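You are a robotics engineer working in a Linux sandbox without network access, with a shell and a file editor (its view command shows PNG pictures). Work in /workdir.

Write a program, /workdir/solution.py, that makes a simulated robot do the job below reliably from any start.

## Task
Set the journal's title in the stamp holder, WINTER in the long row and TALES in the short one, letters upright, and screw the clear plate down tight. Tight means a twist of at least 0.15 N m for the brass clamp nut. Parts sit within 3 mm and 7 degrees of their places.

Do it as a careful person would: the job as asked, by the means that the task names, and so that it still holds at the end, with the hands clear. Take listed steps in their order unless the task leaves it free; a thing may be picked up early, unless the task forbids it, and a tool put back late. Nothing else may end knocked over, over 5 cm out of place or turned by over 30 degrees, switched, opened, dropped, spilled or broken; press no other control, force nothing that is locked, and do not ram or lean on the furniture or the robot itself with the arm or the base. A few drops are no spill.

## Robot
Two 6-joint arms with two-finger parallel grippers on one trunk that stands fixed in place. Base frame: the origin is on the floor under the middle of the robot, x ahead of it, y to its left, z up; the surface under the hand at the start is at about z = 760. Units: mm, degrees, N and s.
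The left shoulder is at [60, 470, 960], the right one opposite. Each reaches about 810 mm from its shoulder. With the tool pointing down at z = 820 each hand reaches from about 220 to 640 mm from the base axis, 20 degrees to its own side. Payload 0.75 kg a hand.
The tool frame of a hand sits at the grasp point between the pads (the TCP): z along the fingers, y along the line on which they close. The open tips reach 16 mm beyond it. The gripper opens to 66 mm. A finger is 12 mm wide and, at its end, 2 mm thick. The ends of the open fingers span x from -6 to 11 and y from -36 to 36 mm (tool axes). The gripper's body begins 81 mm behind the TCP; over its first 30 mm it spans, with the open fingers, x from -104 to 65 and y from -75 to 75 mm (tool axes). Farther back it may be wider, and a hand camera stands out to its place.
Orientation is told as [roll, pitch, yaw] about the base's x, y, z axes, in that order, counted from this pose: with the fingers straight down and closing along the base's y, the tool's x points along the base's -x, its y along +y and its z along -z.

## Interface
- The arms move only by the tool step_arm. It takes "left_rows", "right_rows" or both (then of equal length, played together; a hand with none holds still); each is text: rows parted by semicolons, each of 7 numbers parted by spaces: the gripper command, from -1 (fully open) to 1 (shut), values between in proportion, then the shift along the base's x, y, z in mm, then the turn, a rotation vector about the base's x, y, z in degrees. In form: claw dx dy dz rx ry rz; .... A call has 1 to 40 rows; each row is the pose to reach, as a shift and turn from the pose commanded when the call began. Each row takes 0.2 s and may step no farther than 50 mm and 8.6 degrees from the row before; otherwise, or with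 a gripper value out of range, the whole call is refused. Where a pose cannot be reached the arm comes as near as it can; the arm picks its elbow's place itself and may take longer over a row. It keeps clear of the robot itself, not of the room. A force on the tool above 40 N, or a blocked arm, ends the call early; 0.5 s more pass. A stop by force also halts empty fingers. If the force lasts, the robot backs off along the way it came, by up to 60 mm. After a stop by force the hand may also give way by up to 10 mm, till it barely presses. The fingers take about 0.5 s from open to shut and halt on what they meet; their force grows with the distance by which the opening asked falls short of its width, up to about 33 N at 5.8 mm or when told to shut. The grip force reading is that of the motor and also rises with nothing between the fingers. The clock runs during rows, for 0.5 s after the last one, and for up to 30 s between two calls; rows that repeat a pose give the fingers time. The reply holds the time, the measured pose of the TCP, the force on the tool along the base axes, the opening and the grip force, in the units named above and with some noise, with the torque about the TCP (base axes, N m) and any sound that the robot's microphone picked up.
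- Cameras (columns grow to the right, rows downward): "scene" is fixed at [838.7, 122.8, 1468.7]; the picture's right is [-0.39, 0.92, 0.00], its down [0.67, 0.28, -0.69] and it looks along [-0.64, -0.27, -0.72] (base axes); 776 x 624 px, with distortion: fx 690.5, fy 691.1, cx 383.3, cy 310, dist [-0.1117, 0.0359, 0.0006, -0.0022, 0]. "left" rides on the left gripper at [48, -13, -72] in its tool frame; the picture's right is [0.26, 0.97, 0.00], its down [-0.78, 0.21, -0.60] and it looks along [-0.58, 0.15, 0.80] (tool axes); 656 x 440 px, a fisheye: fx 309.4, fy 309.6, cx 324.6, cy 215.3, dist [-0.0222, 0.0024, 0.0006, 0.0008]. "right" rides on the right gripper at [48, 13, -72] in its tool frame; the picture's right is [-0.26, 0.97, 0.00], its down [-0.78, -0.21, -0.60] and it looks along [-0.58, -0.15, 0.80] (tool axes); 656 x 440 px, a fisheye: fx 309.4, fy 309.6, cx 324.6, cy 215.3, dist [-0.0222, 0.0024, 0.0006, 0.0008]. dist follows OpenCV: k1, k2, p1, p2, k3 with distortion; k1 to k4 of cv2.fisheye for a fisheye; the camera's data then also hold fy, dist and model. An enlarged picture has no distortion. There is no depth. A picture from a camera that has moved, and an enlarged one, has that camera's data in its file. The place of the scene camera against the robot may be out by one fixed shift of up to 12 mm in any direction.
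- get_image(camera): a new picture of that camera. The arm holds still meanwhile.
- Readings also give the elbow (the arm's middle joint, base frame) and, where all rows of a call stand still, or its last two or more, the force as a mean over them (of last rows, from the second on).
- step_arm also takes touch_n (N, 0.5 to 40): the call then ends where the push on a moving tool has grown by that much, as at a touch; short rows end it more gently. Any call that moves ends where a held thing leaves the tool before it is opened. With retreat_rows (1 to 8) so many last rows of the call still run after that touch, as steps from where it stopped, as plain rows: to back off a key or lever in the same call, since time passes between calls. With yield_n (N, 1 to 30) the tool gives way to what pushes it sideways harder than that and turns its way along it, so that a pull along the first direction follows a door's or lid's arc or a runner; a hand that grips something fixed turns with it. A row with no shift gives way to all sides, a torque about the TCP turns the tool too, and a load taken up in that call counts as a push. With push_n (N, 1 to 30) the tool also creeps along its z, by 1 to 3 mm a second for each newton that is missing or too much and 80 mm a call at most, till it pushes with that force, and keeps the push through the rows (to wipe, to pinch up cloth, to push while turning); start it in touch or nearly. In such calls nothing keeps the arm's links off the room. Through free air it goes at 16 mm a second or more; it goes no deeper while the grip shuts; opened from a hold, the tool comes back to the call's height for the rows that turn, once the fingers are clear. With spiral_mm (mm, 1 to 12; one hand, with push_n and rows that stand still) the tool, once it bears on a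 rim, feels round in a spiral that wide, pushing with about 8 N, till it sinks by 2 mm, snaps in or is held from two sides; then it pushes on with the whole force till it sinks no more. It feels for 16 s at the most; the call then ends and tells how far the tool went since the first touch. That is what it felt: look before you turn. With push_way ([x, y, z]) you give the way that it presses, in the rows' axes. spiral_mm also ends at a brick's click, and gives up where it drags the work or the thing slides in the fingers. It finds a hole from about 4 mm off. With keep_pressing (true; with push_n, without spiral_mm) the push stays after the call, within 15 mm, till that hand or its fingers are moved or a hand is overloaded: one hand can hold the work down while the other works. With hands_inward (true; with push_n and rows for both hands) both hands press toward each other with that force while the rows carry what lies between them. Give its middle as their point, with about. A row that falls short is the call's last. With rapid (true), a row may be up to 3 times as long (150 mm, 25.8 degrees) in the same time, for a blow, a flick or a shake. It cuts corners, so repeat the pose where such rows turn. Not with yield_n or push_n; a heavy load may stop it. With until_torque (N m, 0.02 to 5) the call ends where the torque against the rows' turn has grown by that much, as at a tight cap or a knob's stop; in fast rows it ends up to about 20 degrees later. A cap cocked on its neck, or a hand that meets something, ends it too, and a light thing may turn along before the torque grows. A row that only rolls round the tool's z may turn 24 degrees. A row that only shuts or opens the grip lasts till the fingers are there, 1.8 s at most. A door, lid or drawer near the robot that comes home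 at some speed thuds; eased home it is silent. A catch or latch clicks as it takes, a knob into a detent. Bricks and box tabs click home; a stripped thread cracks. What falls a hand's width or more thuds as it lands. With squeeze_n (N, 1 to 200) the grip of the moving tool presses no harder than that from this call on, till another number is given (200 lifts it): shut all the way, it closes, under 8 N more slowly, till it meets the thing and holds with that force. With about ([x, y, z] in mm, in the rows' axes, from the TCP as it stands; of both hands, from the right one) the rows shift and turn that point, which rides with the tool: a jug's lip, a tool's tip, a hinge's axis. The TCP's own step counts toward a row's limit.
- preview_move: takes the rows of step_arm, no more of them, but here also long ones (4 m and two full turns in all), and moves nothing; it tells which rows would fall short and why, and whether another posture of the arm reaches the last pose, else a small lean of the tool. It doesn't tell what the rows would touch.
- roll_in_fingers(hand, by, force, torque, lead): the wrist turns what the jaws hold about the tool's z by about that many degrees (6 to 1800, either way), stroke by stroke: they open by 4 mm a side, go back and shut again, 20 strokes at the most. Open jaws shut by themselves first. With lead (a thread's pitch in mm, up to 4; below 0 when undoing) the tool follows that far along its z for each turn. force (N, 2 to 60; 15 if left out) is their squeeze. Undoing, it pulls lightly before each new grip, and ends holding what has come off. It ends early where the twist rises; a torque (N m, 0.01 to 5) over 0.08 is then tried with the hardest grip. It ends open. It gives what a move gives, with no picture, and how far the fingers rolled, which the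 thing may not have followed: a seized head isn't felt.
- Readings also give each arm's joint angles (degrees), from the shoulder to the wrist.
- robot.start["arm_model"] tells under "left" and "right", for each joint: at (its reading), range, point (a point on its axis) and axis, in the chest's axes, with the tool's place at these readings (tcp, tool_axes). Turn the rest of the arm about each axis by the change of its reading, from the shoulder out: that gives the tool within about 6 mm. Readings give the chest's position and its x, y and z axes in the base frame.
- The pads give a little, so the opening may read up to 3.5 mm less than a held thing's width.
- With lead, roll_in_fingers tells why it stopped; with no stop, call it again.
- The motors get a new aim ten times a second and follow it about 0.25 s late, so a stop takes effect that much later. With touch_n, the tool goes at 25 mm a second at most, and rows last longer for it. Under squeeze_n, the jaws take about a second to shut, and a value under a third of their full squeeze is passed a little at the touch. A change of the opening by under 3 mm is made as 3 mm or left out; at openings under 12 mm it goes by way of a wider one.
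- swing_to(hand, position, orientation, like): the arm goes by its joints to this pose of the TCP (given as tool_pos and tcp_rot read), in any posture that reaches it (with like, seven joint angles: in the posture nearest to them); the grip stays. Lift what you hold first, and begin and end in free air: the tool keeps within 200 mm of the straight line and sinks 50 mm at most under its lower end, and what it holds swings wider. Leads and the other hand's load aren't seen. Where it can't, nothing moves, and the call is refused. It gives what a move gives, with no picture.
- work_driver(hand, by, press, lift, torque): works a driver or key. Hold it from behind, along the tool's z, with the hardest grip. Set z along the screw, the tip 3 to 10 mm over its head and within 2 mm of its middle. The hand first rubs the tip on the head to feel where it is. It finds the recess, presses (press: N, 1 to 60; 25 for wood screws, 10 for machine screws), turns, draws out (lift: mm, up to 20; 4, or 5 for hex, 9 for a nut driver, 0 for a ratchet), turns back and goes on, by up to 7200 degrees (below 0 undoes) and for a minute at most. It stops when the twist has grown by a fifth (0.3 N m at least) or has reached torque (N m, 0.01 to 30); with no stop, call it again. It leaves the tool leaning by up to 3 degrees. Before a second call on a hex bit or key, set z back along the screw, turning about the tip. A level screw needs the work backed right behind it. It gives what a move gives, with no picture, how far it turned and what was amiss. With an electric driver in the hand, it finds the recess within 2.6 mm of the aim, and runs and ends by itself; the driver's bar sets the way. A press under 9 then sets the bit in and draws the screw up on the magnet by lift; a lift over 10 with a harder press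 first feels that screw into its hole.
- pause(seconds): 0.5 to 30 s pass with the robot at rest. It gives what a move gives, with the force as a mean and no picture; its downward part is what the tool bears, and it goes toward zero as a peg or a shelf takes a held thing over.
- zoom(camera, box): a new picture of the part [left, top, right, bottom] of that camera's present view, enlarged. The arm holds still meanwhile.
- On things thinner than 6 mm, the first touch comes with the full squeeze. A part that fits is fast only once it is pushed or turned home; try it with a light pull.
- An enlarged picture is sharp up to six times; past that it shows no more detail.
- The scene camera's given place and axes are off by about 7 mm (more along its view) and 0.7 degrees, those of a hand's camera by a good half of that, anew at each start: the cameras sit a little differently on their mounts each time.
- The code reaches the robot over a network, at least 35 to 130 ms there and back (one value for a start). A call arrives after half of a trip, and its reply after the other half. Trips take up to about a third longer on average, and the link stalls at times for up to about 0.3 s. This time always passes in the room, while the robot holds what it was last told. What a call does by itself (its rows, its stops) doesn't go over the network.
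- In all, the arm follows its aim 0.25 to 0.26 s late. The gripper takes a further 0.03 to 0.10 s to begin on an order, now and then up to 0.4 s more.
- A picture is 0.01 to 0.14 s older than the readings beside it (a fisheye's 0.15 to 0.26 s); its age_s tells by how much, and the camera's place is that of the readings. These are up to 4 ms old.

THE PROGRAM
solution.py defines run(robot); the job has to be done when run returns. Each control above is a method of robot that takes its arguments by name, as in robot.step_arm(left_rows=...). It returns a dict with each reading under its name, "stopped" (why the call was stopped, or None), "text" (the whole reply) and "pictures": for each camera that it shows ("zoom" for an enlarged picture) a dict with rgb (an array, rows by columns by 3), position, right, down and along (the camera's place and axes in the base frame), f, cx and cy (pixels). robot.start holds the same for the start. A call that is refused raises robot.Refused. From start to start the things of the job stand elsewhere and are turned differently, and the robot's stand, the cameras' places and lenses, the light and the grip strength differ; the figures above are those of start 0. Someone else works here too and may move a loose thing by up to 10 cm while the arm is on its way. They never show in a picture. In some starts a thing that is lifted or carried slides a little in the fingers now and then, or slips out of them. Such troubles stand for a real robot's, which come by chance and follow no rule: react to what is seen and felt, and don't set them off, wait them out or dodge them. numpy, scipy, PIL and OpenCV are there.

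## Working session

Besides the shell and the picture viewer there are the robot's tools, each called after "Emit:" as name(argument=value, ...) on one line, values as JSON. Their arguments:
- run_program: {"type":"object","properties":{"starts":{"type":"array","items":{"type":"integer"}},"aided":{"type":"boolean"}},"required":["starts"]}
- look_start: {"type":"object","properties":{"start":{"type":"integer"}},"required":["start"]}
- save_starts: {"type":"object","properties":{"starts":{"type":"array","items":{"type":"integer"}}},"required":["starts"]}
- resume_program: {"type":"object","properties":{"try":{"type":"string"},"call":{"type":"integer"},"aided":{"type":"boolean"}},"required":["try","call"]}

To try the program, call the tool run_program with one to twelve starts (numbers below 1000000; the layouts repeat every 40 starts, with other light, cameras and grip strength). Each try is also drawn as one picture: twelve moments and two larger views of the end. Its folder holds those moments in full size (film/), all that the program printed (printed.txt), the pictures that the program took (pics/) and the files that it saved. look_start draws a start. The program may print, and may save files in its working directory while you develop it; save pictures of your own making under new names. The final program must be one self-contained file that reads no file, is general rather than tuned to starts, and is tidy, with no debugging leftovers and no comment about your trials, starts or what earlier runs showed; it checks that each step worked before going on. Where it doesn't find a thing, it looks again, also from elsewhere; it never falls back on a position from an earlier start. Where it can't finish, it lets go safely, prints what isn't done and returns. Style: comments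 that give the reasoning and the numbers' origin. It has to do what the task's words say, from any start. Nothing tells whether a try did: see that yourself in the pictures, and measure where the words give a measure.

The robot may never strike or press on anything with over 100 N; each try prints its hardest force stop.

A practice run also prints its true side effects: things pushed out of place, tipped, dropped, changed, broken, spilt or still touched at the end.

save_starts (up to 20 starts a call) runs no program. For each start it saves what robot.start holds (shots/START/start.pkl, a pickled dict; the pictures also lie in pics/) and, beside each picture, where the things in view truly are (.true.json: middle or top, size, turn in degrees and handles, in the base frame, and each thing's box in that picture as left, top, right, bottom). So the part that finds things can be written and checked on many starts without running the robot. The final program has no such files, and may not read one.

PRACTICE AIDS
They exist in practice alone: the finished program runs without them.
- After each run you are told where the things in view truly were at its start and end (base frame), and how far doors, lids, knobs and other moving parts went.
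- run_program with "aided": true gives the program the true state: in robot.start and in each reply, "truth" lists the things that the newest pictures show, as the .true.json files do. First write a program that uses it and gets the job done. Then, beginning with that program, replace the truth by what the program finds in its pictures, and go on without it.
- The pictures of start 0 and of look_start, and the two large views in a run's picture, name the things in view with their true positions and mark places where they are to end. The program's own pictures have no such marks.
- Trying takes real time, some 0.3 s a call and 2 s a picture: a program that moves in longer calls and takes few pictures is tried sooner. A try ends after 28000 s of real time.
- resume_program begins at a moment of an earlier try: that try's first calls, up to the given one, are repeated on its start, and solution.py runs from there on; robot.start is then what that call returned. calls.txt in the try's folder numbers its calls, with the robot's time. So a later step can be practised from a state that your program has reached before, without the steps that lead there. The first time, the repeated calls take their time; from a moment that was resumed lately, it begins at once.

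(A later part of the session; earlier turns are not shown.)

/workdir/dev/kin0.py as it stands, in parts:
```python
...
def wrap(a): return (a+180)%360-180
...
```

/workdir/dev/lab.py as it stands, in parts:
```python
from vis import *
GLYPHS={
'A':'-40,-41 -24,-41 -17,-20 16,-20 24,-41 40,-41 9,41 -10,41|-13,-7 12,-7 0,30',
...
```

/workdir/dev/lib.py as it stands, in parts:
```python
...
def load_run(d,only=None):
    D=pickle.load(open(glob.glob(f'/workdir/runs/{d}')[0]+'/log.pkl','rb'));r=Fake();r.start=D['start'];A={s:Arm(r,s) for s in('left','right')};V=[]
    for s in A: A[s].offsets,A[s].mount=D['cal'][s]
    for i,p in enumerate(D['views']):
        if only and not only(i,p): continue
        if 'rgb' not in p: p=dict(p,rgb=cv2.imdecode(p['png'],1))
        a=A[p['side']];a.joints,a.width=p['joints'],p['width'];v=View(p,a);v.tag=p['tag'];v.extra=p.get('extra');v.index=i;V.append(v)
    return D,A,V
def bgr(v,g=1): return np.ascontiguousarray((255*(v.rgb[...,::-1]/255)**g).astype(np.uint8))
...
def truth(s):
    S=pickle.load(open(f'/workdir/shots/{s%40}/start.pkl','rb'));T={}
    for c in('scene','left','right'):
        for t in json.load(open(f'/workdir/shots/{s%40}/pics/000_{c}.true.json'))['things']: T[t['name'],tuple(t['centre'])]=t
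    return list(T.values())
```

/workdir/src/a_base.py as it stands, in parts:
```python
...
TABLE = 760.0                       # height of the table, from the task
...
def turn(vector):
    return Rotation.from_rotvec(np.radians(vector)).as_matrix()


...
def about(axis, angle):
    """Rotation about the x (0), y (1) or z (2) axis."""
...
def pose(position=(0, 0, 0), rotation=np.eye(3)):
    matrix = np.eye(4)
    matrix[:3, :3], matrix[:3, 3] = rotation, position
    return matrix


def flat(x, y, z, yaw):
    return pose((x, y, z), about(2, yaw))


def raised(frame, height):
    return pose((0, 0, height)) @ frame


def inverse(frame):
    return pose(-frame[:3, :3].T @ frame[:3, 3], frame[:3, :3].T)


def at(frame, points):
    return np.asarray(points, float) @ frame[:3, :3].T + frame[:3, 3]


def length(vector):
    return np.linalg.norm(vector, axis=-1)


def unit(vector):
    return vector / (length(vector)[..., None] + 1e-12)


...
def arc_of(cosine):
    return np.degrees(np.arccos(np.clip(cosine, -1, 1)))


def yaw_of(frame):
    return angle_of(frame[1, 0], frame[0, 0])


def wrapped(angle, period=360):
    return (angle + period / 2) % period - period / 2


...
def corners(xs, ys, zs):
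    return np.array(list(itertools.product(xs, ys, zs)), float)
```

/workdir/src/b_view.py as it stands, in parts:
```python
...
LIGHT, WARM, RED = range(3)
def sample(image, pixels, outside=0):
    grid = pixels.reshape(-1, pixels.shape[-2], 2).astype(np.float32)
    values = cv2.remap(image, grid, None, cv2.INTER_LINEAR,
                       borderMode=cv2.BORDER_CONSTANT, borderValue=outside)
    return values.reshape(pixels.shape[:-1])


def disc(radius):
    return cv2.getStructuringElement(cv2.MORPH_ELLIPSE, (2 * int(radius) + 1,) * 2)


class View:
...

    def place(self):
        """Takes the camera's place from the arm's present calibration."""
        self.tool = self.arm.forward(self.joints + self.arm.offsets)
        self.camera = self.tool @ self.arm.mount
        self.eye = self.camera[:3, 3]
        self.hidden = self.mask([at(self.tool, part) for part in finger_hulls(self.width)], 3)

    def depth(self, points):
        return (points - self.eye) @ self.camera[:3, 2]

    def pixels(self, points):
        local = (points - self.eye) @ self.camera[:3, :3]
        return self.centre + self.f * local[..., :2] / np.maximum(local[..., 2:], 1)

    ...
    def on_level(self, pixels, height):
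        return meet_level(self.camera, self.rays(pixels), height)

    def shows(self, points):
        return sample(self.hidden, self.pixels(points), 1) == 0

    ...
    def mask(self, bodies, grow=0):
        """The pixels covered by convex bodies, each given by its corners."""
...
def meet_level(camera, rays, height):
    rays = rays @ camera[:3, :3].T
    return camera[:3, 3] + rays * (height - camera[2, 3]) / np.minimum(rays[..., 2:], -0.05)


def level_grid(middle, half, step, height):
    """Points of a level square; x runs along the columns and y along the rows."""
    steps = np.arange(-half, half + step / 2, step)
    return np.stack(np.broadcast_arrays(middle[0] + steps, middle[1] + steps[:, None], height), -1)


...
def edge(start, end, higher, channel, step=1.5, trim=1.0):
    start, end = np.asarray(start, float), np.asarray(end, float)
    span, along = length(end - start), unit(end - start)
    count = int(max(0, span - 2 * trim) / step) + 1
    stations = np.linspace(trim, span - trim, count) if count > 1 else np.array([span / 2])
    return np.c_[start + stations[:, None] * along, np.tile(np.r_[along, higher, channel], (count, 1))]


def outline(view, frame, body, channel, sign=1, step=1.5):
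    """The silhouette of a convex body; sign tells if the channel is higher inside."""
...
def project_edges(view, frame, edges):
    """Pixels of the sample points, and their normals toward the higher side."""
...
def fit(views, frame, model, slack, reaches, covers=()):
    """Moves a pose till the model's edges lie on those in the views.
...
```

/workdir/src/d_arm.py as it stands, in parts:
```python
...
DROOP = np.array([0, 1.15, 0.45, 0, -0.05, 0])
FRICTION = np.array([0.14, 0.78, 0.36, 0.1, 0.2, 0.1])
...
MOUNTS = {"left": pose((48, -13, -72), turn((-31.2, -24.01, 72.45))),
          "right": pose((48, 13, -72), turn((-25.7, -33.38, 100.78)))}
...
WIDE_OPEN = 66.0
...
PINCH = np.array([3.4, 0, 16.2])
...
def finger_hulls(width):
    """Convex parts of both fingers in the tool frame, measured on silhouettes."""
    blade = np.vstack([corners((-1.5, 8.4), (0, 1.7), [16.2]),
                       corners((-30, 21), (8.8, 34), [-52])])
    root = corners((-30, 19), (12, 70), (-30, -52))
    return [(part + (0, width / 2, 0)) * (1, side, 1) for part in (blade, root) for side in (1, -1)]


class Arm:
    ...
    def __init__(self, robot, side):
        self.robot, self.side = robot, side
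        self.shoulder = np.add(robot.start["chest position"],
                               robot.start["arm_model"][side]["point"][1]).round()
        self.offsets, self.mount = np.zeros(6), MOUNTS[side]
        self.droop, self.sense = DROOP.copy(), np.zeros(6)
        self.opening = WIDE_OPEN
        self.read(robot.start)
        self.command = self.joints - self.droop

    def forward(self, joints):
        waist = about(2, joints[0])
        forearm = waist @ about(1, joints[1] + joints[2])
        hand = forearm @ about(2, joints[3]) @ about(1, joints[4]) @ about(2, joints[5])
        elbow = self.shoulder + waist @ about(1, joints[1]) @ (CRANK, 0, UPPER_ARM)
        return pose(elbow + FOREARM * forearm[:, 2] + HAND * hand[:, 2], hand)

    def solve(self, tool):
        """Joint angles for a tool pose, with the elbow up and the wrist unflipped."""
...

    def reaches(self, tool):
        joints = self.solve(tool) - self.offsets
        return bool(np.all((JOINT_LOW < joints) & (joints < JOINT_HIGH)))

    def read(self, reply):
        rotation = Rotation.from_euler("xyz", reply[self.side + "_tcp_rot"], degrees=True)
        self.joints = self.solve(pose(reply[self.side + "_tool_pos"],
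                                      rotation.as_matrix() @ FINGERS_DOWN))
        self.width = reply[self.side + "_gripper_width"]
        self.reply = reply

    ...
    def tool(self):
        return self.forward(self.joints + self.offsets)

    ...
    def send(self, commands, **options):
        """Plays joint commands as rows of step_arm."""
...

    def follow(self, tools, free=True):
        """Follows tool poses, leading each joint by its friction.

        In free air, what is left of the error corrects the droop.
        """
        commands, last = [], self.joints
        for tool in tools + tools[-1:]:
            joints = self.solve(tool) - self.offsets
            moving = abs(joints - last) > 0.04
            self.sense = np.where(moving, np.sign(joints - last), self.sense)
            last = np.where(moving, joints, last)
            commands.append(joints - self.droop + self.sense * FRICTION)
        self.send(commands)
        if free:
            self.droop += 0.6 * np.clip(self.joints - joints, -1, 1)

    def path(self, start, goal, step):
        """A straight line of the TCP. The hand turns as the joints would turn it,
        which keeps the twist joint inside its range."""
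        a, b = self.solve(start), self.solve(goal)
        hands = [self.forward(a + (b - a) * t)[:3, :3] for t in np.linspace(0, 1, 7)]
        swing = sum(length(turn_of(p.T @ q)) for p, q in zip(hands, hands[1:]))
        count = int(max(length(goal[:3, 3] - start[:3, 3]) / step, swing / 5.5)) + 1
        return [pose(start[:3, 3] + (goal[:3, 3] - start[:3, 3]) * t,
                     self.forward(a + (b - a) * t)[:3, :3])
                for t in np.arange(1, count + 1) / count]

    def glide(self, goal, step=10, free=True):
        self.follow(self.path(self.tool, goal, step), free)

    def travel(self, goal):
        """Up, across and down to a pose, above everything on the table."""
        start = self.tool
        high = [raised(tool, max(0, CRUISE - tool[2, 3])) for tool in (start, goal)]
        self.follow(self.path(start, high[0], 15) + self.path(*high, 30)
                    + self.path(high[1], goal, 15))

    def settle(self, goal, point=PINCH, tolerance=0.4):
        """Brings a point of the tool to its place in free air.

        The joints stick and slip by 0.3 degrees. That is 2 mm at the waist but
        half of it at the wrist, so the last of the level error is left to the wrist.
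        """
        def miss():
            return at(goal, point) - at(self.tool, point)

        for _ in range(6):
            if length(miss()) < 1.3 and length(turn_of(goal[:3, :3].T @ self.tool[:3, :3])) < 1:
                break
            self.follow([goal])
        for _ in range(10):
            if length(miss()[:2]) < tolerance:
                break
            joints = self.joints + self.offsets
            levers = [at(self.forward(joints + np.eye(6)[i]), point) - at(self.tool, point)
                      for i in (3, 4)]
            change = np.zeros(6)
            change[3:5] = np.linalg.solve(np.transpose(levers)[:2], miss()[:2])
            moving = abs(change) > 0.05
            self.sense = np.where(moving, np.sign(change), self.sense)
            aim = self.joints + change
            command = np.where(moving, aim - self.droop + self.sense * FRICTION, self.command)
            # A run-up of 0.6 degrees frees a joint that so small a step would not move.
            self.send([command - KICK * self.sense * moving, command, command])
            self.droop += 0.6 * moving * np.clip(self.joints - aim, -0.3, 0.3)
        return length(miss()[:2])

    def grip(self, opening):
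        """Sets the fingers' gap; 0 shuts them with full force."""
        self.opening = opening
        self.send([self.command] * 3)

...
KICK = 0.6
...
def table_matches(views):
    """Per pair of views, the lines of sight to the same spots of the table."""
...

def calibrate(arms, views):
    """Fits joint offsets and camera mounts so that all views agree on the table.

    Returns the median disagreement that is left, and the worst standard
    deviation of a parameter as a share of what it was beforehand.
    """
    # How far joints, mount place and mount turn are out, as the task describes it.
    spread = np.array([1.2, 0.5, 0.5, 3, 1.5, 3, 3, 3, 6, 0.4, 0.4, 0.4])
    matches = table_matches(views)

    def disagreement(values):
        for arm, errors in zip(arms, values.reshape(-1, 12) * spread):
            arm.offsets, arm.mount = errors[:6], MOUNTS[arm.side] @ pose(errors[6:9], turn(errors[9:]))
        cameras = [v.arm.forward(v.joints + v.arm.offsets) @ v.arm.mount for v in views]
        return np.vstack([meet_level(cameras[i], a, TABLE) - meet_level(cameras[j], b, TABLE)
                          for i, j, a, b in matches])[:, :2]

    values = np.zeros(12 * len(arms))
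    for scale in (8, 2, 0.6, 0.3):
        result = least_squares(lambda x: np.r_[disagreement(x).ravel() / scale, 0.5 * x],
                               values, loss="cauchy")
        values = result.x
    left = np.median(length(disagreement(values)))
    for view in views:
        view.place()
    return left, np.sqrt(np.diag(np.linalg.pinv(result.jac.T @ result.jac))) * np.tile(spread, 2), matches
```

```bash
cd /workdir/src; python3 - <<'E'
s=open('d_arm.py').read()
def rep(a,b,cnt=1):
    global s
    assert a in s,a
    s=s.replace(a,b)
rep('''        self.offsets, self.mount = np.zeros(6), MOUNTS[side]
        self.droop, self.sense = DROOP.copy(), np.zeros(6)''','''        self.errors, self.mount = np.zeros((3, 6)), MOUNTS[side]
        self.droop, self.friction, self.sense = DROOP.copy(), FRICTION.copy(), np.zeros(6)''')
rep('''    def reaches(self, tool):
        joints = self.solve(tool) - self.offsets
''','''    def misreading(self, joints):
        """A joint's true angle less its reading: an offset and a wave of two per turn."""
        phase = np.radians(2 * joints)
        return self.errors[0] + self.errors[1] * np.sin(phase) + self.errors[2] * np.cos(phase)

    def tool_at(self, joints):
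        return self.forward(joints + self.misreading(joints))

    def joints_for(self, tool):
        joints = self.solve(tool)
        return joints - self.misreading(joints - self.errors[0])

    def reaches(self, tool):
        joints = self.joints_for(tool)
''')
rep("return self.forward(self.joints + self.offsets)","return self.tool_at(self.joints)")
a=s.index("    def follow(self");b=s.index("    def path(self")
s=s[:a]+'''    def steer(self, path, free=True):
        """Follows joint angles, leading each joint by its friction.

        A joint that need not move keeps its command, and so stays stuck where it
        is. In free air, the error at the end refines droop and friction.
        """
        commands, start = [self.command], self.joints
        last = start
        for joints in path:
            moving = abs(joints - last) > 0.06
            self.sense = np.where(moving, np.sign(joints - last), self.sense)
            last = np.where(moving, joints, last)
            commands.append(np.where(moving, joints - self.droop + self.sense * self.friction,
                                     commands[-1]))
        self.send(commands[1:] + commands[-1:])
        if free:
            error = np.clip(self.joints - last, -0.6, 0.6) * (last != start)
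            self.droop += 0.4 * error
            self.friction = np.clip(self.friction - 0.15 * self.sense * error, FRICTION / 2, FRICTION * 2)

'''+s[b:]
rep('''        return [pose(start[:3, 3] + (goal[:3, 3] - start[:3, 3]) * t,
                     self.forward(a + (b - a) * t)[:3, :3])
''','''        return [self.joints_for(pose(start[:3, 3] + (goal[:3, 3] - start[:3, 3]) * t,
                                     self.forward(a + (b - a) * t)[:3, :3]))
''')
rep("self.follow(self.path(self.tool, goal, step), free)","self.steer(self.path(self.tool, goal, step), free)")
rep('''        self.follow(self.path(start, high[0], 15) + self.path(*high, 30)
                    + self.path(high[1], goal, 15))''','''        self.steer(self.path(start, high[0], 15) + self.path(*high, 30)
                   + self.path(high[1], goal, 15))''')
a=s.index("    def settle(self");b=s.index("    def grip(self")
s=s[:a]+'''    def settle(self, goal, point=PINCH, tolerance=0.5):
        """Brings a point of the tool to its place in free air, from above.

        The joints stick and slip by 0.3 degrees. That is 2 mm at the waist but
        half of it at the wrist, so the last of the level error is left to the wrist.
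        """
        def miss():
            return at(goal, point) - at(self.tool, point)

        for _ in range(4):
            above = raised(goal, max(8, -miss()[2] / 2))
            self.steer(self.path(self.tool, above, 12) + self.path(above, goal, 4))
            if length(miss()[:2]) < 2 and abs(miss()[2]) < 1.3:
                break
        for _ in range(5):
            if length(miss()[:2]) < tolerance:
                break
            levers = [at(self.tool_at(self.joints + np.eye(6)[i]), point) - at(self.tool, point)
                      for i in (3, 4)]
            change = np.zeros(6)
            change[3:5] = np.linalg.solve(np.transpose(levers)[:2], miss()[:2])
            # A run-up frees a joint that so small a step would not move.
            run_up = KICK * np.sign(change) * (abs(change) > 0.06)
            self.steer([self.joints + change - run_up] * 2 + [self.joints + change])

'''+s[b:]
a=s.index("def calibrate(")
s=s[:a]+'''def find_fingers(arm, views):
    """Shifts the camera's mount till the fingers' outline lies on that in the views."""
    def model(view, frame):
        edges = np.vstack([outline(view, frame, blade, LIGHT, -1, 1.0)
                           for blade in finger_hulls(view.width)[:2]])
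        return edges[edges[:, 2] > -10]

    for view in views:
        view.place(np.eye(4))
        view.hidden[:] = 0
    fingers, share, _ = fit(views, np.eye(4), model, (4, 4, 7, 0.01, 0.01, 0.01), (9, 5, 2, 1, 0.5))
    if share > 0.5:
        arm.mount = inverse(fingers) @ arm.mount
    for view in views:
        view.place()
    return share


def calibrate(arms, views):
    """Fits the joints' errors and the cameras' turn so that all views agree on the table.

    Returns the median disagreement that is left.
    """
    for arm in arms:
        print(find_fingers(arm, [view for view in views if view.arm is arm]))
    mounts, matches = [arm.mount for arm in arms], table_matches(views)
    # Expected sizes of the offsets, the waves and the mount's turn, as measured.
    spread = np.r_[1.2, 0.5, 0.5, 3, 1.5, 3, [0.3] * 12, [0.4] * 3]

    def disagreement(values):
        for arm, mount, errors in zip(arms, mounts, values.reshape(len(arms), -1) * spread):
            arm.errors = errors[:18].reshape(3, 6)
            arm.mount = pose(PINCH, turn(errors[18:])) @ pose(-PINCH) @ mount
        cameras = [view.arm.tool_at(view.joints) @ view.arm.mount for view in views]
        return np.vstack([meet_level(cameras[i], a, TABLE) - meet_level(cameras[j], b, TABLE)
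                          for i, j, a, b in matches])[:, :2]

    values = np.zeros(len(arms) * len(spread))
    for scale in (6, 1.5, 0.4):
        values = least_squares(lambda x: np.r_[disagreement(x).ravel() / scale, 0.7 * x],
                               values, loss="cauchy", max_nfev=12).x
    left = np.median(length(disagreement(values)))
    for view in views:
        view.place()
    return left
'''
rep('''    blade = np.vstack([corners((-1.5, 8.4), (0, 1.7), [16.2]),
                       corners((-30, 21), (8.8, 34), [-52])])''','''    blade = np.vstack([corners((-1.54, 8.41), (-0.07, 1.67), [16.2]),
                       corners((-30, 21.1), (8.9, 33.9), [-52])])''')
open('d_arm.py','w').write(s)
s=open('b_view.py').read()
rep('''    def place(self):
        """Takes the camera's place from the arm's present calibration."""
        self.tool = self.arm.forward(self.joints + self.arm.offsets)
''','''    def place(self, tool=None):
        """Takes the camera's place from the arm's present calibration."""
        self.tool = self.arm.tool_at(self.joints) if tool is None else tool
''')
open('b_view.py','w').write(s)
G=open('../dev/lab.py').read();G=G[G.index("GLYPHS={")+9:G.index("}\nLABEL")]
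import textwrap
out=[]
for l in G.strip().split('\n'):
    k,v=l.rstrip(',').split(':',1);v=v.strip("'").replace('|',' | ');parts=textwrap.wrap(v,84)
    out.append('    "%s": '%k.strip("'")+'\n         '.join('"%s%s"'%(p,' ' if i<len(parts)-1 else '') for i,p in enumerate(parts))+',')
open('c1_labels.py','w').write('''# ---------------------------------------------------------------- letters

# A stamp is 14 x 14 x 42 mm. Its frame is in the middle of the label on its top,
# x to the letter's right, y to its head.
STAMP = corners((-7, 7), (-7, 7), (-42, 0))
LABEL = 6.13                        # half the label's width, measured
# Outlines of the printed letters, traced in sixtieths of LABEL; a hole follows "|".
GLYPHS = {
'''+'\n'.join(out)+'''
}


def glyph_loops(letter):
    return [np.array([point.split(",") for point in loop.split()], float) * LABEL / 60
            for loop in GLYPHS[letter].split("|")]


def label_edges(letter):
    square = LABEL * np.array([(-1.0, -1), (1, -1), (1, 1), (-1, 1)])
    rows = []
    for index, loop in enumerate([square] + glyph_loops(letter)):
        paper_side = np.sign(cv2.contourArea(loop.astype(np.float32), True)) * (-1 if index == 1 else 1)
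        for a, b in zip(loop, np.roll(loop, -1, 0)):
            left = unit(np.array([a[1] - b[1], b[0] - a[0], 0]))
            rows.append(edge((*a, 0), (*b, 0), paper_side * left, LIGHT, 0.6, 0.5))
    return np.vstack(rows)


def label_picture(letter):
    """A label on wood, at 16 pixels a millimetre."""
    picture, half = np.full((320, 320), 0.45, np.float32), round(LABEL * 16)
    picture[160 - half:160 + half, 160 - half:160 + half] = 1
    loops = [((loop * 16 + 159.5) * 16).round().astype(np.int32) for loop in glyph_loops(letter)]
    return cv2.GaussianBlur(cv2.fillPoly(picture, loops, 0, cv2.LINE_8, 4), (0, 0), 4)


LABEL_EDGES = {letter: label_edges(letter) for letter in GLYPHS}
LABEL_PICTURES = {letter: label_picture(letter) for letter in GLYPHS}
LABEL_GRID = level_grid((0, 0), 6.6, 0.44, 0.0)


def printed(letter, points):
    return sample(LABEL_PICTURES[letter], points[..., :2] * 16 + 159.5)


def normalised(values):
    values = values.ravel() - values.mean()
    return values / (length(values) + 1e-9)


def ink_moments(points):
    """The ink's middle, and its size as a share of a typical letter's (3.2 mm rms)."""
    middle = points.mean(0)
    return middle, np.sqrt(np.mean(length(points - middle) ** 2)) / 3.2


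def letter_bank():
    """Every letter at every sixth degree, centred and scaled by its ink."""
    keys, patterns, fine = [], [], level_grid((0, 0), 5, 0.1, 0.0)
    for letter in GLYPHS:
        middle, size = ink_moments(fine[printed(letter, fine) < 0.5])
        for yaw in range(0, 360, 6):
            keys.append((letter, yaw, middle, size))
            patterns.append(normalised(printed(letter, middle + size * LABEL_GRID @ about(2, yaw))))
    return keys, np.array(patterns)


BANK_KEYS, BANK_PATTERNS = letter_bank()


def likeness(view, frame, letter):
    """Correlation of the picture with the letter's label at that pose."""
    points = at(frame, LABEL_GRID)
    shown = view.shows(points)
    if shown.mean() < 0.7:
        return 0.0
    return float(normalised(view.values(LIGHT, points)[shown])
                 @ normalised(printed(letter, LABEL_GRID)[shown]))


def read_labels(view):
    """The labels of upright stamps in a view, as (letter, pose, likeness).

    The height comes from the label's size and is good to 1 % of the distance.
    """
    height, light = TABLE + 45, view.channels[LIGHT]
    scale = view.f / (view.eye[2] - height)
    paper = cv2.morphologyEx(light, cv2.MORPH_CLOSE, disc(1.75 * scale))
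    ink = (light < 0.62 * paper) & (paper > 0.45 * np.percentile(light, 95)) & (view.hidden == 0)
    count, blobs, stats, _ = cv2.connectedComponentsWithStats(ink.astype(np.uint8))
    found = []
    for blob, (x, y, w, h, area) in list(enumerate(stats))[1:]:
        if area < 20 or max(w, h) > 30 * scale:
            continue
        middle, size = ink_moments(view.on_level(
            np.argwhere(blobs[y:y + h, x:x + w] == blob)[:, ::-1] + (x, y), height))
        # Beyond a slant of 42 degrees a label on a stamp's side would pass for its top.
        if not 0.5 < size < 1.5 or arc_of(unit(view.eye - middle)[2]) > 42:
            continue
        scores = BANK_PATTERNS @ normalised(view.values(LIGHT, middle + size * LABEL_GRID))
        tried, readings = [], []
        for index in np.argsort(-scores)[:12]:
            letter, yaw, glyph_middle, glyph_size = BANK_KEYS[index]
            if scores[index] < max(0.55, scores.max() - 0.08) or any(
                    letter == other and abs(wrapped(yaw - turned)) < 20 for other, turned in tried):
                continue
            tried.append((letter, yaw))
            guess = flat(*view.eye + (middle - view.eye) * glyph_size / size, yaw) @ pose(-glyph_middle)
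            frame, _, _ = fit([view], guess, lambda *_: LABEL_EDGES[letter],
                              (10, 10, 20, 1, 1, 20), (0.7, 0.7, 0.3))
            readings.append((letter, frame, likeness(view, frame, letter)))
        # True readings score 0.92 and more.
        best = max(readings, key=lambda reading: reading[2], default=None)
        if best and best[2] > 0.88:
            found.append(best)
    return found
''')
E
cd ../dev; sed -i "s/    for s in A: A\[s\].offsets,A\[s\].mount=D\['cal'\]\[s\]/    for s in A:\n        if np.ndim(D['cal'][s][0])==2: A[s].errors,A[s].mount=D['cal'][s]/" lib.py
cat > t_c5.py <<'E'
from lib import *
for s in(0,3,10,11,28,30):
    D,A,V=load_run(f'010_start{s}');t=time.time();left=calibrate(list(A.values()),V);t=time.time()-t
    D['cal']={k:(a.errors,a.mount) for k,a in A.items()};pickle.dump(D,open(f'../runs/010_start{s}/log.pkl','wb'))
    tr=[t for t in truth(s) if t['name'].startswith('letter') and t['name'].endswith('stamp') and not t['tilt']];E={'left':[],'right':[]}
    for v in V:
        for k,T,sc in read_labels(v):
            c=min(tr,key=lambda t:length(t['centre'][:2]-T[:2,3]));P=np.add(c['centre'],(0,0,21))
            if length(P[:2]-T[:2,3])<12 and c['name'][7].upper()==k: Q=v.on_level(v.pixels(T[None,:3,3]),P[2])[0];E[v.arm.side].append([*(Q-P)[:2],(T[2,3]-P[2])/(v.eye[2]-P[2])*100,wrapped(yaw_of(T)-c['yaw'],180)])
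    print(s,'%.2f %.1fs'%(left,t),*[(len(e),np.mean(e,0),np.std(e,0)) for e in E.values() if e])
E
python3 t_c5.py | tr -d '\n' | sed 's/array//g; s/))/))\n/g'
```

```text
0.92429792429792430.9610389610389610 0.16 7.3s (27, ([-0.79,  1.52,  0.99,  0.07]), ([0.25, 0.37, 0.81, 0.21]))
 (2, ([-0.22,  1.48,  0.8 , -0.08]), ([0.01, 0.04, 0.17, 0.18]))
0.74576271186440680.79448621553884713 0.20 6.6s (22, ([ 2.46, -4.02,  0.43, -0.57]), ([0.38, 0.57, 1.14, 0.17]))
 (6, ([ 2.33, -3.65, -0.4 , -0.73]), ([0.27, 0.64, 0.41, 0.28]))
0.88727678571428570.887839433293978710 0.21 5.7s (25, ([ 1.48, -4.83,  1.34, -0.27]), ([0.78, 0.76, 0.89, 0.17]))
 (1, ([ 1.99, -4.2 ,  1.98, -0.63]), ([0., 0., 0., 0.]))
0.97812097812097810.968394437420986111 0.14 9.9s (26, ([ 3.3 ,  2.6 , -0.98,  0.11]), ([0.29, 0.37, 0.79, 0.14]))
 (2, ([ 3.19,  2.69, -0.16,  0.11]), ([0.  , 0.09, 0.11, 0.15]))
0.72599531615925060.881377551020408228 0.14 8.7s (20, ([ 2.5 , 10.13,  0.03,  0.7 ]), ([0.62, 0.64, 0.87, 0.13]))
0.95647321428571430.88874841972187130 0.13 5.9s (29, ([-1.71, -1.96, -0.15, -0.4 ]), ([0.47, 0.42, 0.74, 0.25]))
 (1, ([-2.5 , -1.65,  0.01, -0.66]), ([0., 0., 0., 0.]))
```

```bash
cd /workdir/dev; cat >> lib.py <<'E'
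def align(s,V):
    """rigid map from true base frame to the calibrated one, from labels"""
    tr=[t for t in truth(s) if t['name'].startswith('letter') and t['name'].endswith('stamp') and not t['tilt']];P=[];Q=[]
    for v in V:
        for k,T,sc in read_labels(v):
            c=min(tr,key=lambda t:length(t['centre'][:2]-T[:2,3]));p=np.add(c['centre'],(0,0,21))
            if length(p[:2]-T[:2,3])<16 and c['name'][7].upper()==k: P.append(p);Q.append(v.on_level(v.pixels(T[None,:3,3]),p[2])[0])
    x=least_squares(lambda x:(at(flat(x[0],x[1],0,x[2]),P)-Q).ravel(),np.zeros(3),loss='soft_l1').x;return flat(x[0],x[1],0,x[2])
HOLD=lambda s:flat({20:490,22:490,38:490,28:540}.get(s%40,440),min([-240,-190,-140,-90],key=lambda y:abs(y-235-[t for t in truth(s) if 'plate' in t['name']][0]['centre'][1])),760,-90)
E
python3 - <<'E'
from lib import *
for s in(0,3,10,11,28,30):
    D,A,V=load_run(f'010_start{s}');G=align(s,V);T=truth(s);H=G@HOLD(s);g=lambda n:[G@flat(*t['centre'],t['yaw']) for t in T if n in t['name']];P=g('plate')[0]
    ring=np.array([(8*np.cos(a),8*np.sin(a),7) for a in np.arange(0,6.2,.3)])
    S={'table':at(H,corners(np.arange(-60,60,5),np.arange(-150,-60,5),[0])),'block':at(H,corners(np.arange(-55,55,3),(-4,0,4),[26])),'base':at(H,corners((-90,-85,85,90),np.arange(-40,40,3),[6])),'plate':at(P,corners(np.arange(-35,35,3),(-15,0,15),[3])),'board':at(P,corners(np.arange(-80,80,3),(-40,-45),[-11])),'nut':np.vstack([at(n,ring) for n in g('nut')]),'rack':at(H,corners(np.arange(-280,-170,3),(-47,-93),[16]))}
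    o=[]
    for k,X in S.items():
        m=[[np.median(v.values(c,X)[ok]) for c in range(3)] for v in V if (ok:=v.shows(X)).sum()>15];m=np.array(m)
        o.append(k+' %d-%d %.2f-%.2f %.2f-%.2f'%tuple(np.c_[m.min(0),m.max(0)].ravel()) if len(m) else '')
    print(s,' | '.join(o))
E
```

```text
0 table 178-212 0.15-0.19 0.07-0.08 | block 87-171 0.19-0.53 0.10-0.29 | base 114-216 -0.01-0.10 0.01-0.04 | plate 168-173 0.28-0.30 0.11-0.13 | board 156-167 0.63-0.70 0.25-0.30 | nut 107-178 0.80-0.82 0.22-0.26 | rack 96-118 0.61-0.68 0.28-0.30
3 table 178-217 0.10-0.15 0.07-0.10 | block 72-193 0.25-0.49 0.15-0.30 | base 96-239 -0.04-0.11 -0.01-0.08 | plate 141-167 0.24-0.24 0.12-0.12 | board 133-152 0.55-0.61 0.26-0.28 | nut 80-195 0.70-0.72 0.19-0.22 | rack 102-126 0.54-0.62 0.26-0.30
10 table 73-241 0.13-0.19 0.08-0.10 | block 96-150 0.20-0.60 0.15-0.34 | base 114-265 0.00-0.12 0.00-0.08 | plate 172-188 0.28-0.32 0.12-0.14 | board 174-182 0.58-0.72 0.24-0.30 | nut 119-198 0.72-0.90 0.22-0.30 | rack 106-146 0.63-0.71 0.29-0.34
11 table 170-189 0.07-0.13 0.06-0.08 | block 73-163 0.11-0.47 0.09-0.29 | base 106-196 -0.10-0.01 -0.01-0.03 | plate 137-153 0.21-0.22 0.11-0.11 | board 143-152 0.60-0.63 0.27-0.29 | nut 99-104 0.74-0.76 0.23-0.24 | rack 94-96 0.49-0.54 0.24-0.26
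28 table 194-213 0.21-0.25 0.10-0.13 | block 94-99 0.55-0.63 0.33-0.35 | base 130-197 0.08-0.16 0.04-0.09 | plate 157-167 0.37-0.38 0.17-0.17 | board 154-176 0.77-0.78 0.33-0.33 | nut 104-115 0.93-0.95 0.32-0.32 | rack 110-145 0.60-0.73 0.29-0.33
30 table 163-215 0.11-0.18 0.03-0.07 | block 88-169 0.17-0.50 0.11-0.27 | base 99-192 -0.05-0.10 -0.02-0.04 | plate 159-164 0.22-0.23 0.07-0.08 | board 155-172 0.58-0.63 0.23-0.25 | nut 101-216 0.61-0.81 0.08-0.23 | rack 107-118 0.65-0.69 0.29-0.29
```

```bash
cd /workdir/src; cat >> b_view.py <<'E'


def plan_view(views, middle, half, step, height):
    """The views merged into one picture from above, of things at that height.

    Returns its grid of points, its channels (the table reads about 0 in all),
    and where anything was seen. The steepest view of a spot counts most.
    """
    grid = level_grid(middle, half, step, height)
    maps, weights = np.zeros((3, *grid.shape[:2])), np.zeros(grid.shape[:2])
    for view in views:
        weight = view.shows(grid) * (view.depth(grid) > 15) * unit(view.eye - grid)[..., 2] ** 20
        light = np.log(np.maximum(view.values(LIGHT, grid), 12) / np.percentile(view.channels[LIGHT], 80))
        maps += weight * np.array([light, view.values(WARM, grid) - view.arm.cast[0],
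                                   view.values(RED, grid) - view.arm.cast[1]])
        weights += weight
    return grid, (maps / np.maximum(weights, 1e-12)).astype(np.float32), weights > 1e-4


def best_match(grid, maps, pattern, half, yaws):
    """Where a pattern correlates best with maps from above, as (pose, correlation).

    pattern(x, y) gives one array per map, for points up to half from its middle.
    """
    step = grid[0, 1, 0] - grid[0, 0, 0]
    margin = round(half / step)
    patch = level_grid((0, 0), margin * step, step, 0.0)
    padded = [np.pad(values, margin).astype(np.float32) for values in maps]
    best = None, -1
    for yaw in yaws:
        x, y, _ = np.moveaxis(patch @ about(2, yaw), -1, 0)
        # A trace of noise gives blank parts a defined (and low) correlation.
        scores = np.mean([cv2.matchTemplate(values + 0.02 * (np.indices(values.shape).sum(0) % 2).astype(np.float32),
                                            np.float32(template), cv2.TM_CCOEFF_NORMED)
                          for values, template in zip(padded, pattern(x, y))], 0)
        place = np.unravel_index(scores.argmax(), scores.shape)
        if scores[place] > best[1]:
            best = flat(*grid[place], yaw), scores[place]
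    return best


def within(x, y, half_x, half_y):
    return (abs(x) < half_x) & (abs(y) < half_y)
E
cat > c2_holder.py <<'E'
# ---------------------------------------------------------------- the holder

# The holder's frame lies on the table under its middle, x in reading direction and
# y toward the long row, at the back. All sizes are measured on its pictures.
PITCH, ROW, POCKET = 17.1, 18.0, 7.3       # pocket spacing, rows' offset, half a pocket
FLOOR, RAILS, STUD_TOP = 6.0, 26.0, 66.0
STUD_X = 75.0
TITLE = [(letter, (index - (len(word) - 1) / 2) * PITCH, y)
         for word, y in (("WINTER", ROW), ("TALES", -ROW)) for index, letter in enumerate(word)]


def holder_creases():
    """Edges of the chamfers round the pockets; the channel column numbers their kinds."""
    rows = []
    for kind, (y, z) in enumerate([(34, 24.5), (32.5, 26), (26.8, 26), (25.3, 24.5), (10.7, 24.5), (9.2, 26)]):
        for side in (0, 1):
            line = (-1) ** side * y
            rows.append(edge((-60, line, z), (60, line, z), (0, 1, 0), 2 * kind + side, 3))
    for kind, (x, z) in enumerate([(POCKET, 23.5), (-POCKET, 23.5), (8.5, 24.7), (-8.5, 24.7)]):
        for _, middle, y in TITLE:
            rows.append(edge((middle + x, y - 6, z), (middle + x, y + 6, z), (1, 0, 0), 12 + kind, 2))
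    for kind, (x, z) in enumerate([(62, 23.5), (-62, 23.5), (60.8, 24.7), (-60.8, 24.7)]):
        for y in (ROW, -ROW):
            rows.append(edge((x, y - 6, z), (x, y + 6, z), (1, 0, 0), 16 + kind, 1))
    return np.vstack(rows)


CREASES = holder_creases()


def holder_pattern(x, y):
    """Dark pockets in a brown block on a grey base."""
    block, base = within(x, y, 62, 34), within(x, y, 95, 45)
    pockets = sum(within(x - px, y - py, POCKET, POCKET) for _, px, py in TITLE)
    return -0.3 * base - 0.4 * block - 0.6 * pockets, 0.5 * block - 0.15 * base


def spot_holder(views, middle, half):
    grid, maps, _ = plan_view(views, middle, half, 2.0, TABLE + RAILS - 4)
    frame, score = best_match(grid, maps[:2], holder_pattern, 100, range(0, 360, 4))
    return raised(frame, 4 - RAILS), score


def fit_holder(views, frame, reach, covers=()):
    """Refines the holder's pose within reach; returns it with the creases' mean contrast.

    Which side of a crease is brighter depends on the light, but is the same for
    all creases of one kind. So slopes are summed by kind before their sign is dropped.
    """
    kinds = CREASES[:, 9].astype(int)
    sights = []
    for view in views:
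        pixels, normals = project_edges(view, frame, CREASES)
        hidden = cv2.dilate(view.hidden | view.mask(covers), disc(8))
        shown = sample(hidden, pixels[None], 1)[0] == 0
        sights.append((view, np.log(view.channels[LIGHT]), CREASES[shown, :3], normals[shown], kinds[shown]))
    count = sum(len(sight[2]) for sight in sights)

    def contrast(move):
        total = 0
        for view, light, points, normals, kinds in sights:
            if len(points):
                pixels = view.pixels(at(frame @ flat(*move), points))
                after, before = sample(light, np.array([pixels + normals, pixels - normals]))
                total += abs(np.bincount(kinds, np.clip(after - before, -0.15, 0.15))).sum()
        return total / max(count, 1)

    def best(move, *spans):
        return max((move + step for step in corners_of(spans)), key=contrast)

    def corners_of(spans):
        return np.array(list(itertools.product(*spans)))

    shifts, move = np.arange(-reach, reach + 0.1, 0.4), np.zeros(4)
    for _ in range(2):
        move = best(move, [0], shifts, [0], np.arange(-reach, reach + 0.1, 0.5) * 0.7)
        move = best(move, shifts, [0], [0], [0])
    for step in (0.4, 0.4, 0.2, 0.2, 0.1, 0.1):
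        near = (-step, 0, step)
        move = best(move, near, near, 2 * np.array(near) if len(views) > 1 else [0], near)
    return frame @ flat(*move), contrast(move)
E
python3 - <<'E'
s=open('d_arm.py').read()
s=s.replace("        self.opening = WIDE_OPEN\n","        self.opening, self.cast = WIDE_OPEN, np.zeros(2)\n",1)
s=s.replace("        print(find_fingers(arm, [view for view in views if view.arm is arm]))\n","""        own = [view for view in views if view.arm is arm]
        find_fingers(arm, own)
        arm.cast = table_colour(own)
""")
s=s.replace("def calibrate(",'''def table_colour(views):
    """WARM and RED of the table in one camera: it is the brighter half of what is seen."""
    light, warm, red = np.hstack([np.array(view.channels)[:, ::8, ::8].reshape(3, -1) for view in views])
    bright = light > np.median(light)
    return np.array([np.median(warm[bright]), np.median(red[bright])])


def calibrate(''')
open('d_arm.py','w').write(s)
E
cd ../dev; sed -i "s/^    return D,A,V/    for s in A:\n        if 'cast' in D: A[s].cast=D['cast'][s]\n        elif V: A[s].cast=table_colour([v for v in V if v.arm is A[s]] or V)\n    return D,A,V/" lib.py
python3 - <<'E'
from lib import *
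ims=[]
for s in(0,3,10,11,28,30):
    D,A,V=load_run(f'010_start{s}');G=align(s,V);H=G@HOLD(s);t=time.time();F,sc=spot_holder(V,(420,-170),250);t1=time.time()-t
    W=[v for v in V if v.arm.side=='right'];F2,c=fit_holder(W,F,5);e=lambda F:np.r_[(inverse(H)@F)[:3,3],yaw_of(inverse(H)@F)]
    print(s,A['left'].cast,A['right'].cast,'%.2f'%sc,e(F),'%.3f'%c,e(F2),'%.1f %.1f'%(t1,time.time()-t-t1),[e(fit_holder([v],F2,1)[0])[:2]-e(F2)[:2] for v in W if v.shows(at(F2,CREASES[:,:3])).mean()>.5])
    if s in(3,28):
        g,m,seen=plan_view(V,(420,-150),450,2,776);m=m[:,:,110:350];ims.append(np.hstack([np.clip(x*k+o,0,255).astype(np.uint8).T[::-1,::-1] for x,k,o in zip([m[0],m[1],m[1]-2.2*m[2]],(130,250,400),(200,60,100))]))
cv2.imwrite('p.png',np.vstack(ims))
E
```

```text
0 [0.18 0.08] [0.15 0.07] 0.87 [ 1.79 -0.04  0.   -2.21] 0.106 [ 0.28 -0.19  0.   -0.11] 0.8 0.4 [array([0., 0.]), array([0. , 0.1]), array([0.3, 0.3])]
3 [0.14 0.1 ] [0.12 0.08] 0.86 [-0.4  -0.32  0.   -1.47] 0.105 [ 0.   -0.23  0.   -0.22] 1.3 0.7 [array([ 0.1, -0.1])]
10 [0.17 0.09] [0.16 0.07] 0.87 [ 0.68  0.48  0.   -1.53] 0.111 [ 0.77  0.08 -0.2  -0.38] 0.6 0.5 [array([0., 0.]), array([0., 0.])]
11 [0.06 0.05] [0.11 0.07] 0.87 [ 0.81  0.02  0.   -2.17] 0.102 [-0.31 -0.44  0.    0.03] 0.9 0.7 [array([-0.1, -0.1]), array([ 0.6, -0.6])]
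28 [0.22 0.11] [0.24 0.13] 0.84 [1.33 0.04 0.   1.2 ] 0.120 [ 0.64 -0.67  0.4  -0.2 ] 1.2 0.2 [array([-0.1, -0.1])]
30 [0.17 0.07] [0.1  0.03] 0.87 [ 1.63  1.02  0.   -1.67] 0.104 [ 0.4  -0.04 -0.2   0.08] 0.9 0.6 [array([-0.1, -0.2]), array([-0.2, -0.1]), array([-0. ,  0.1])]
```

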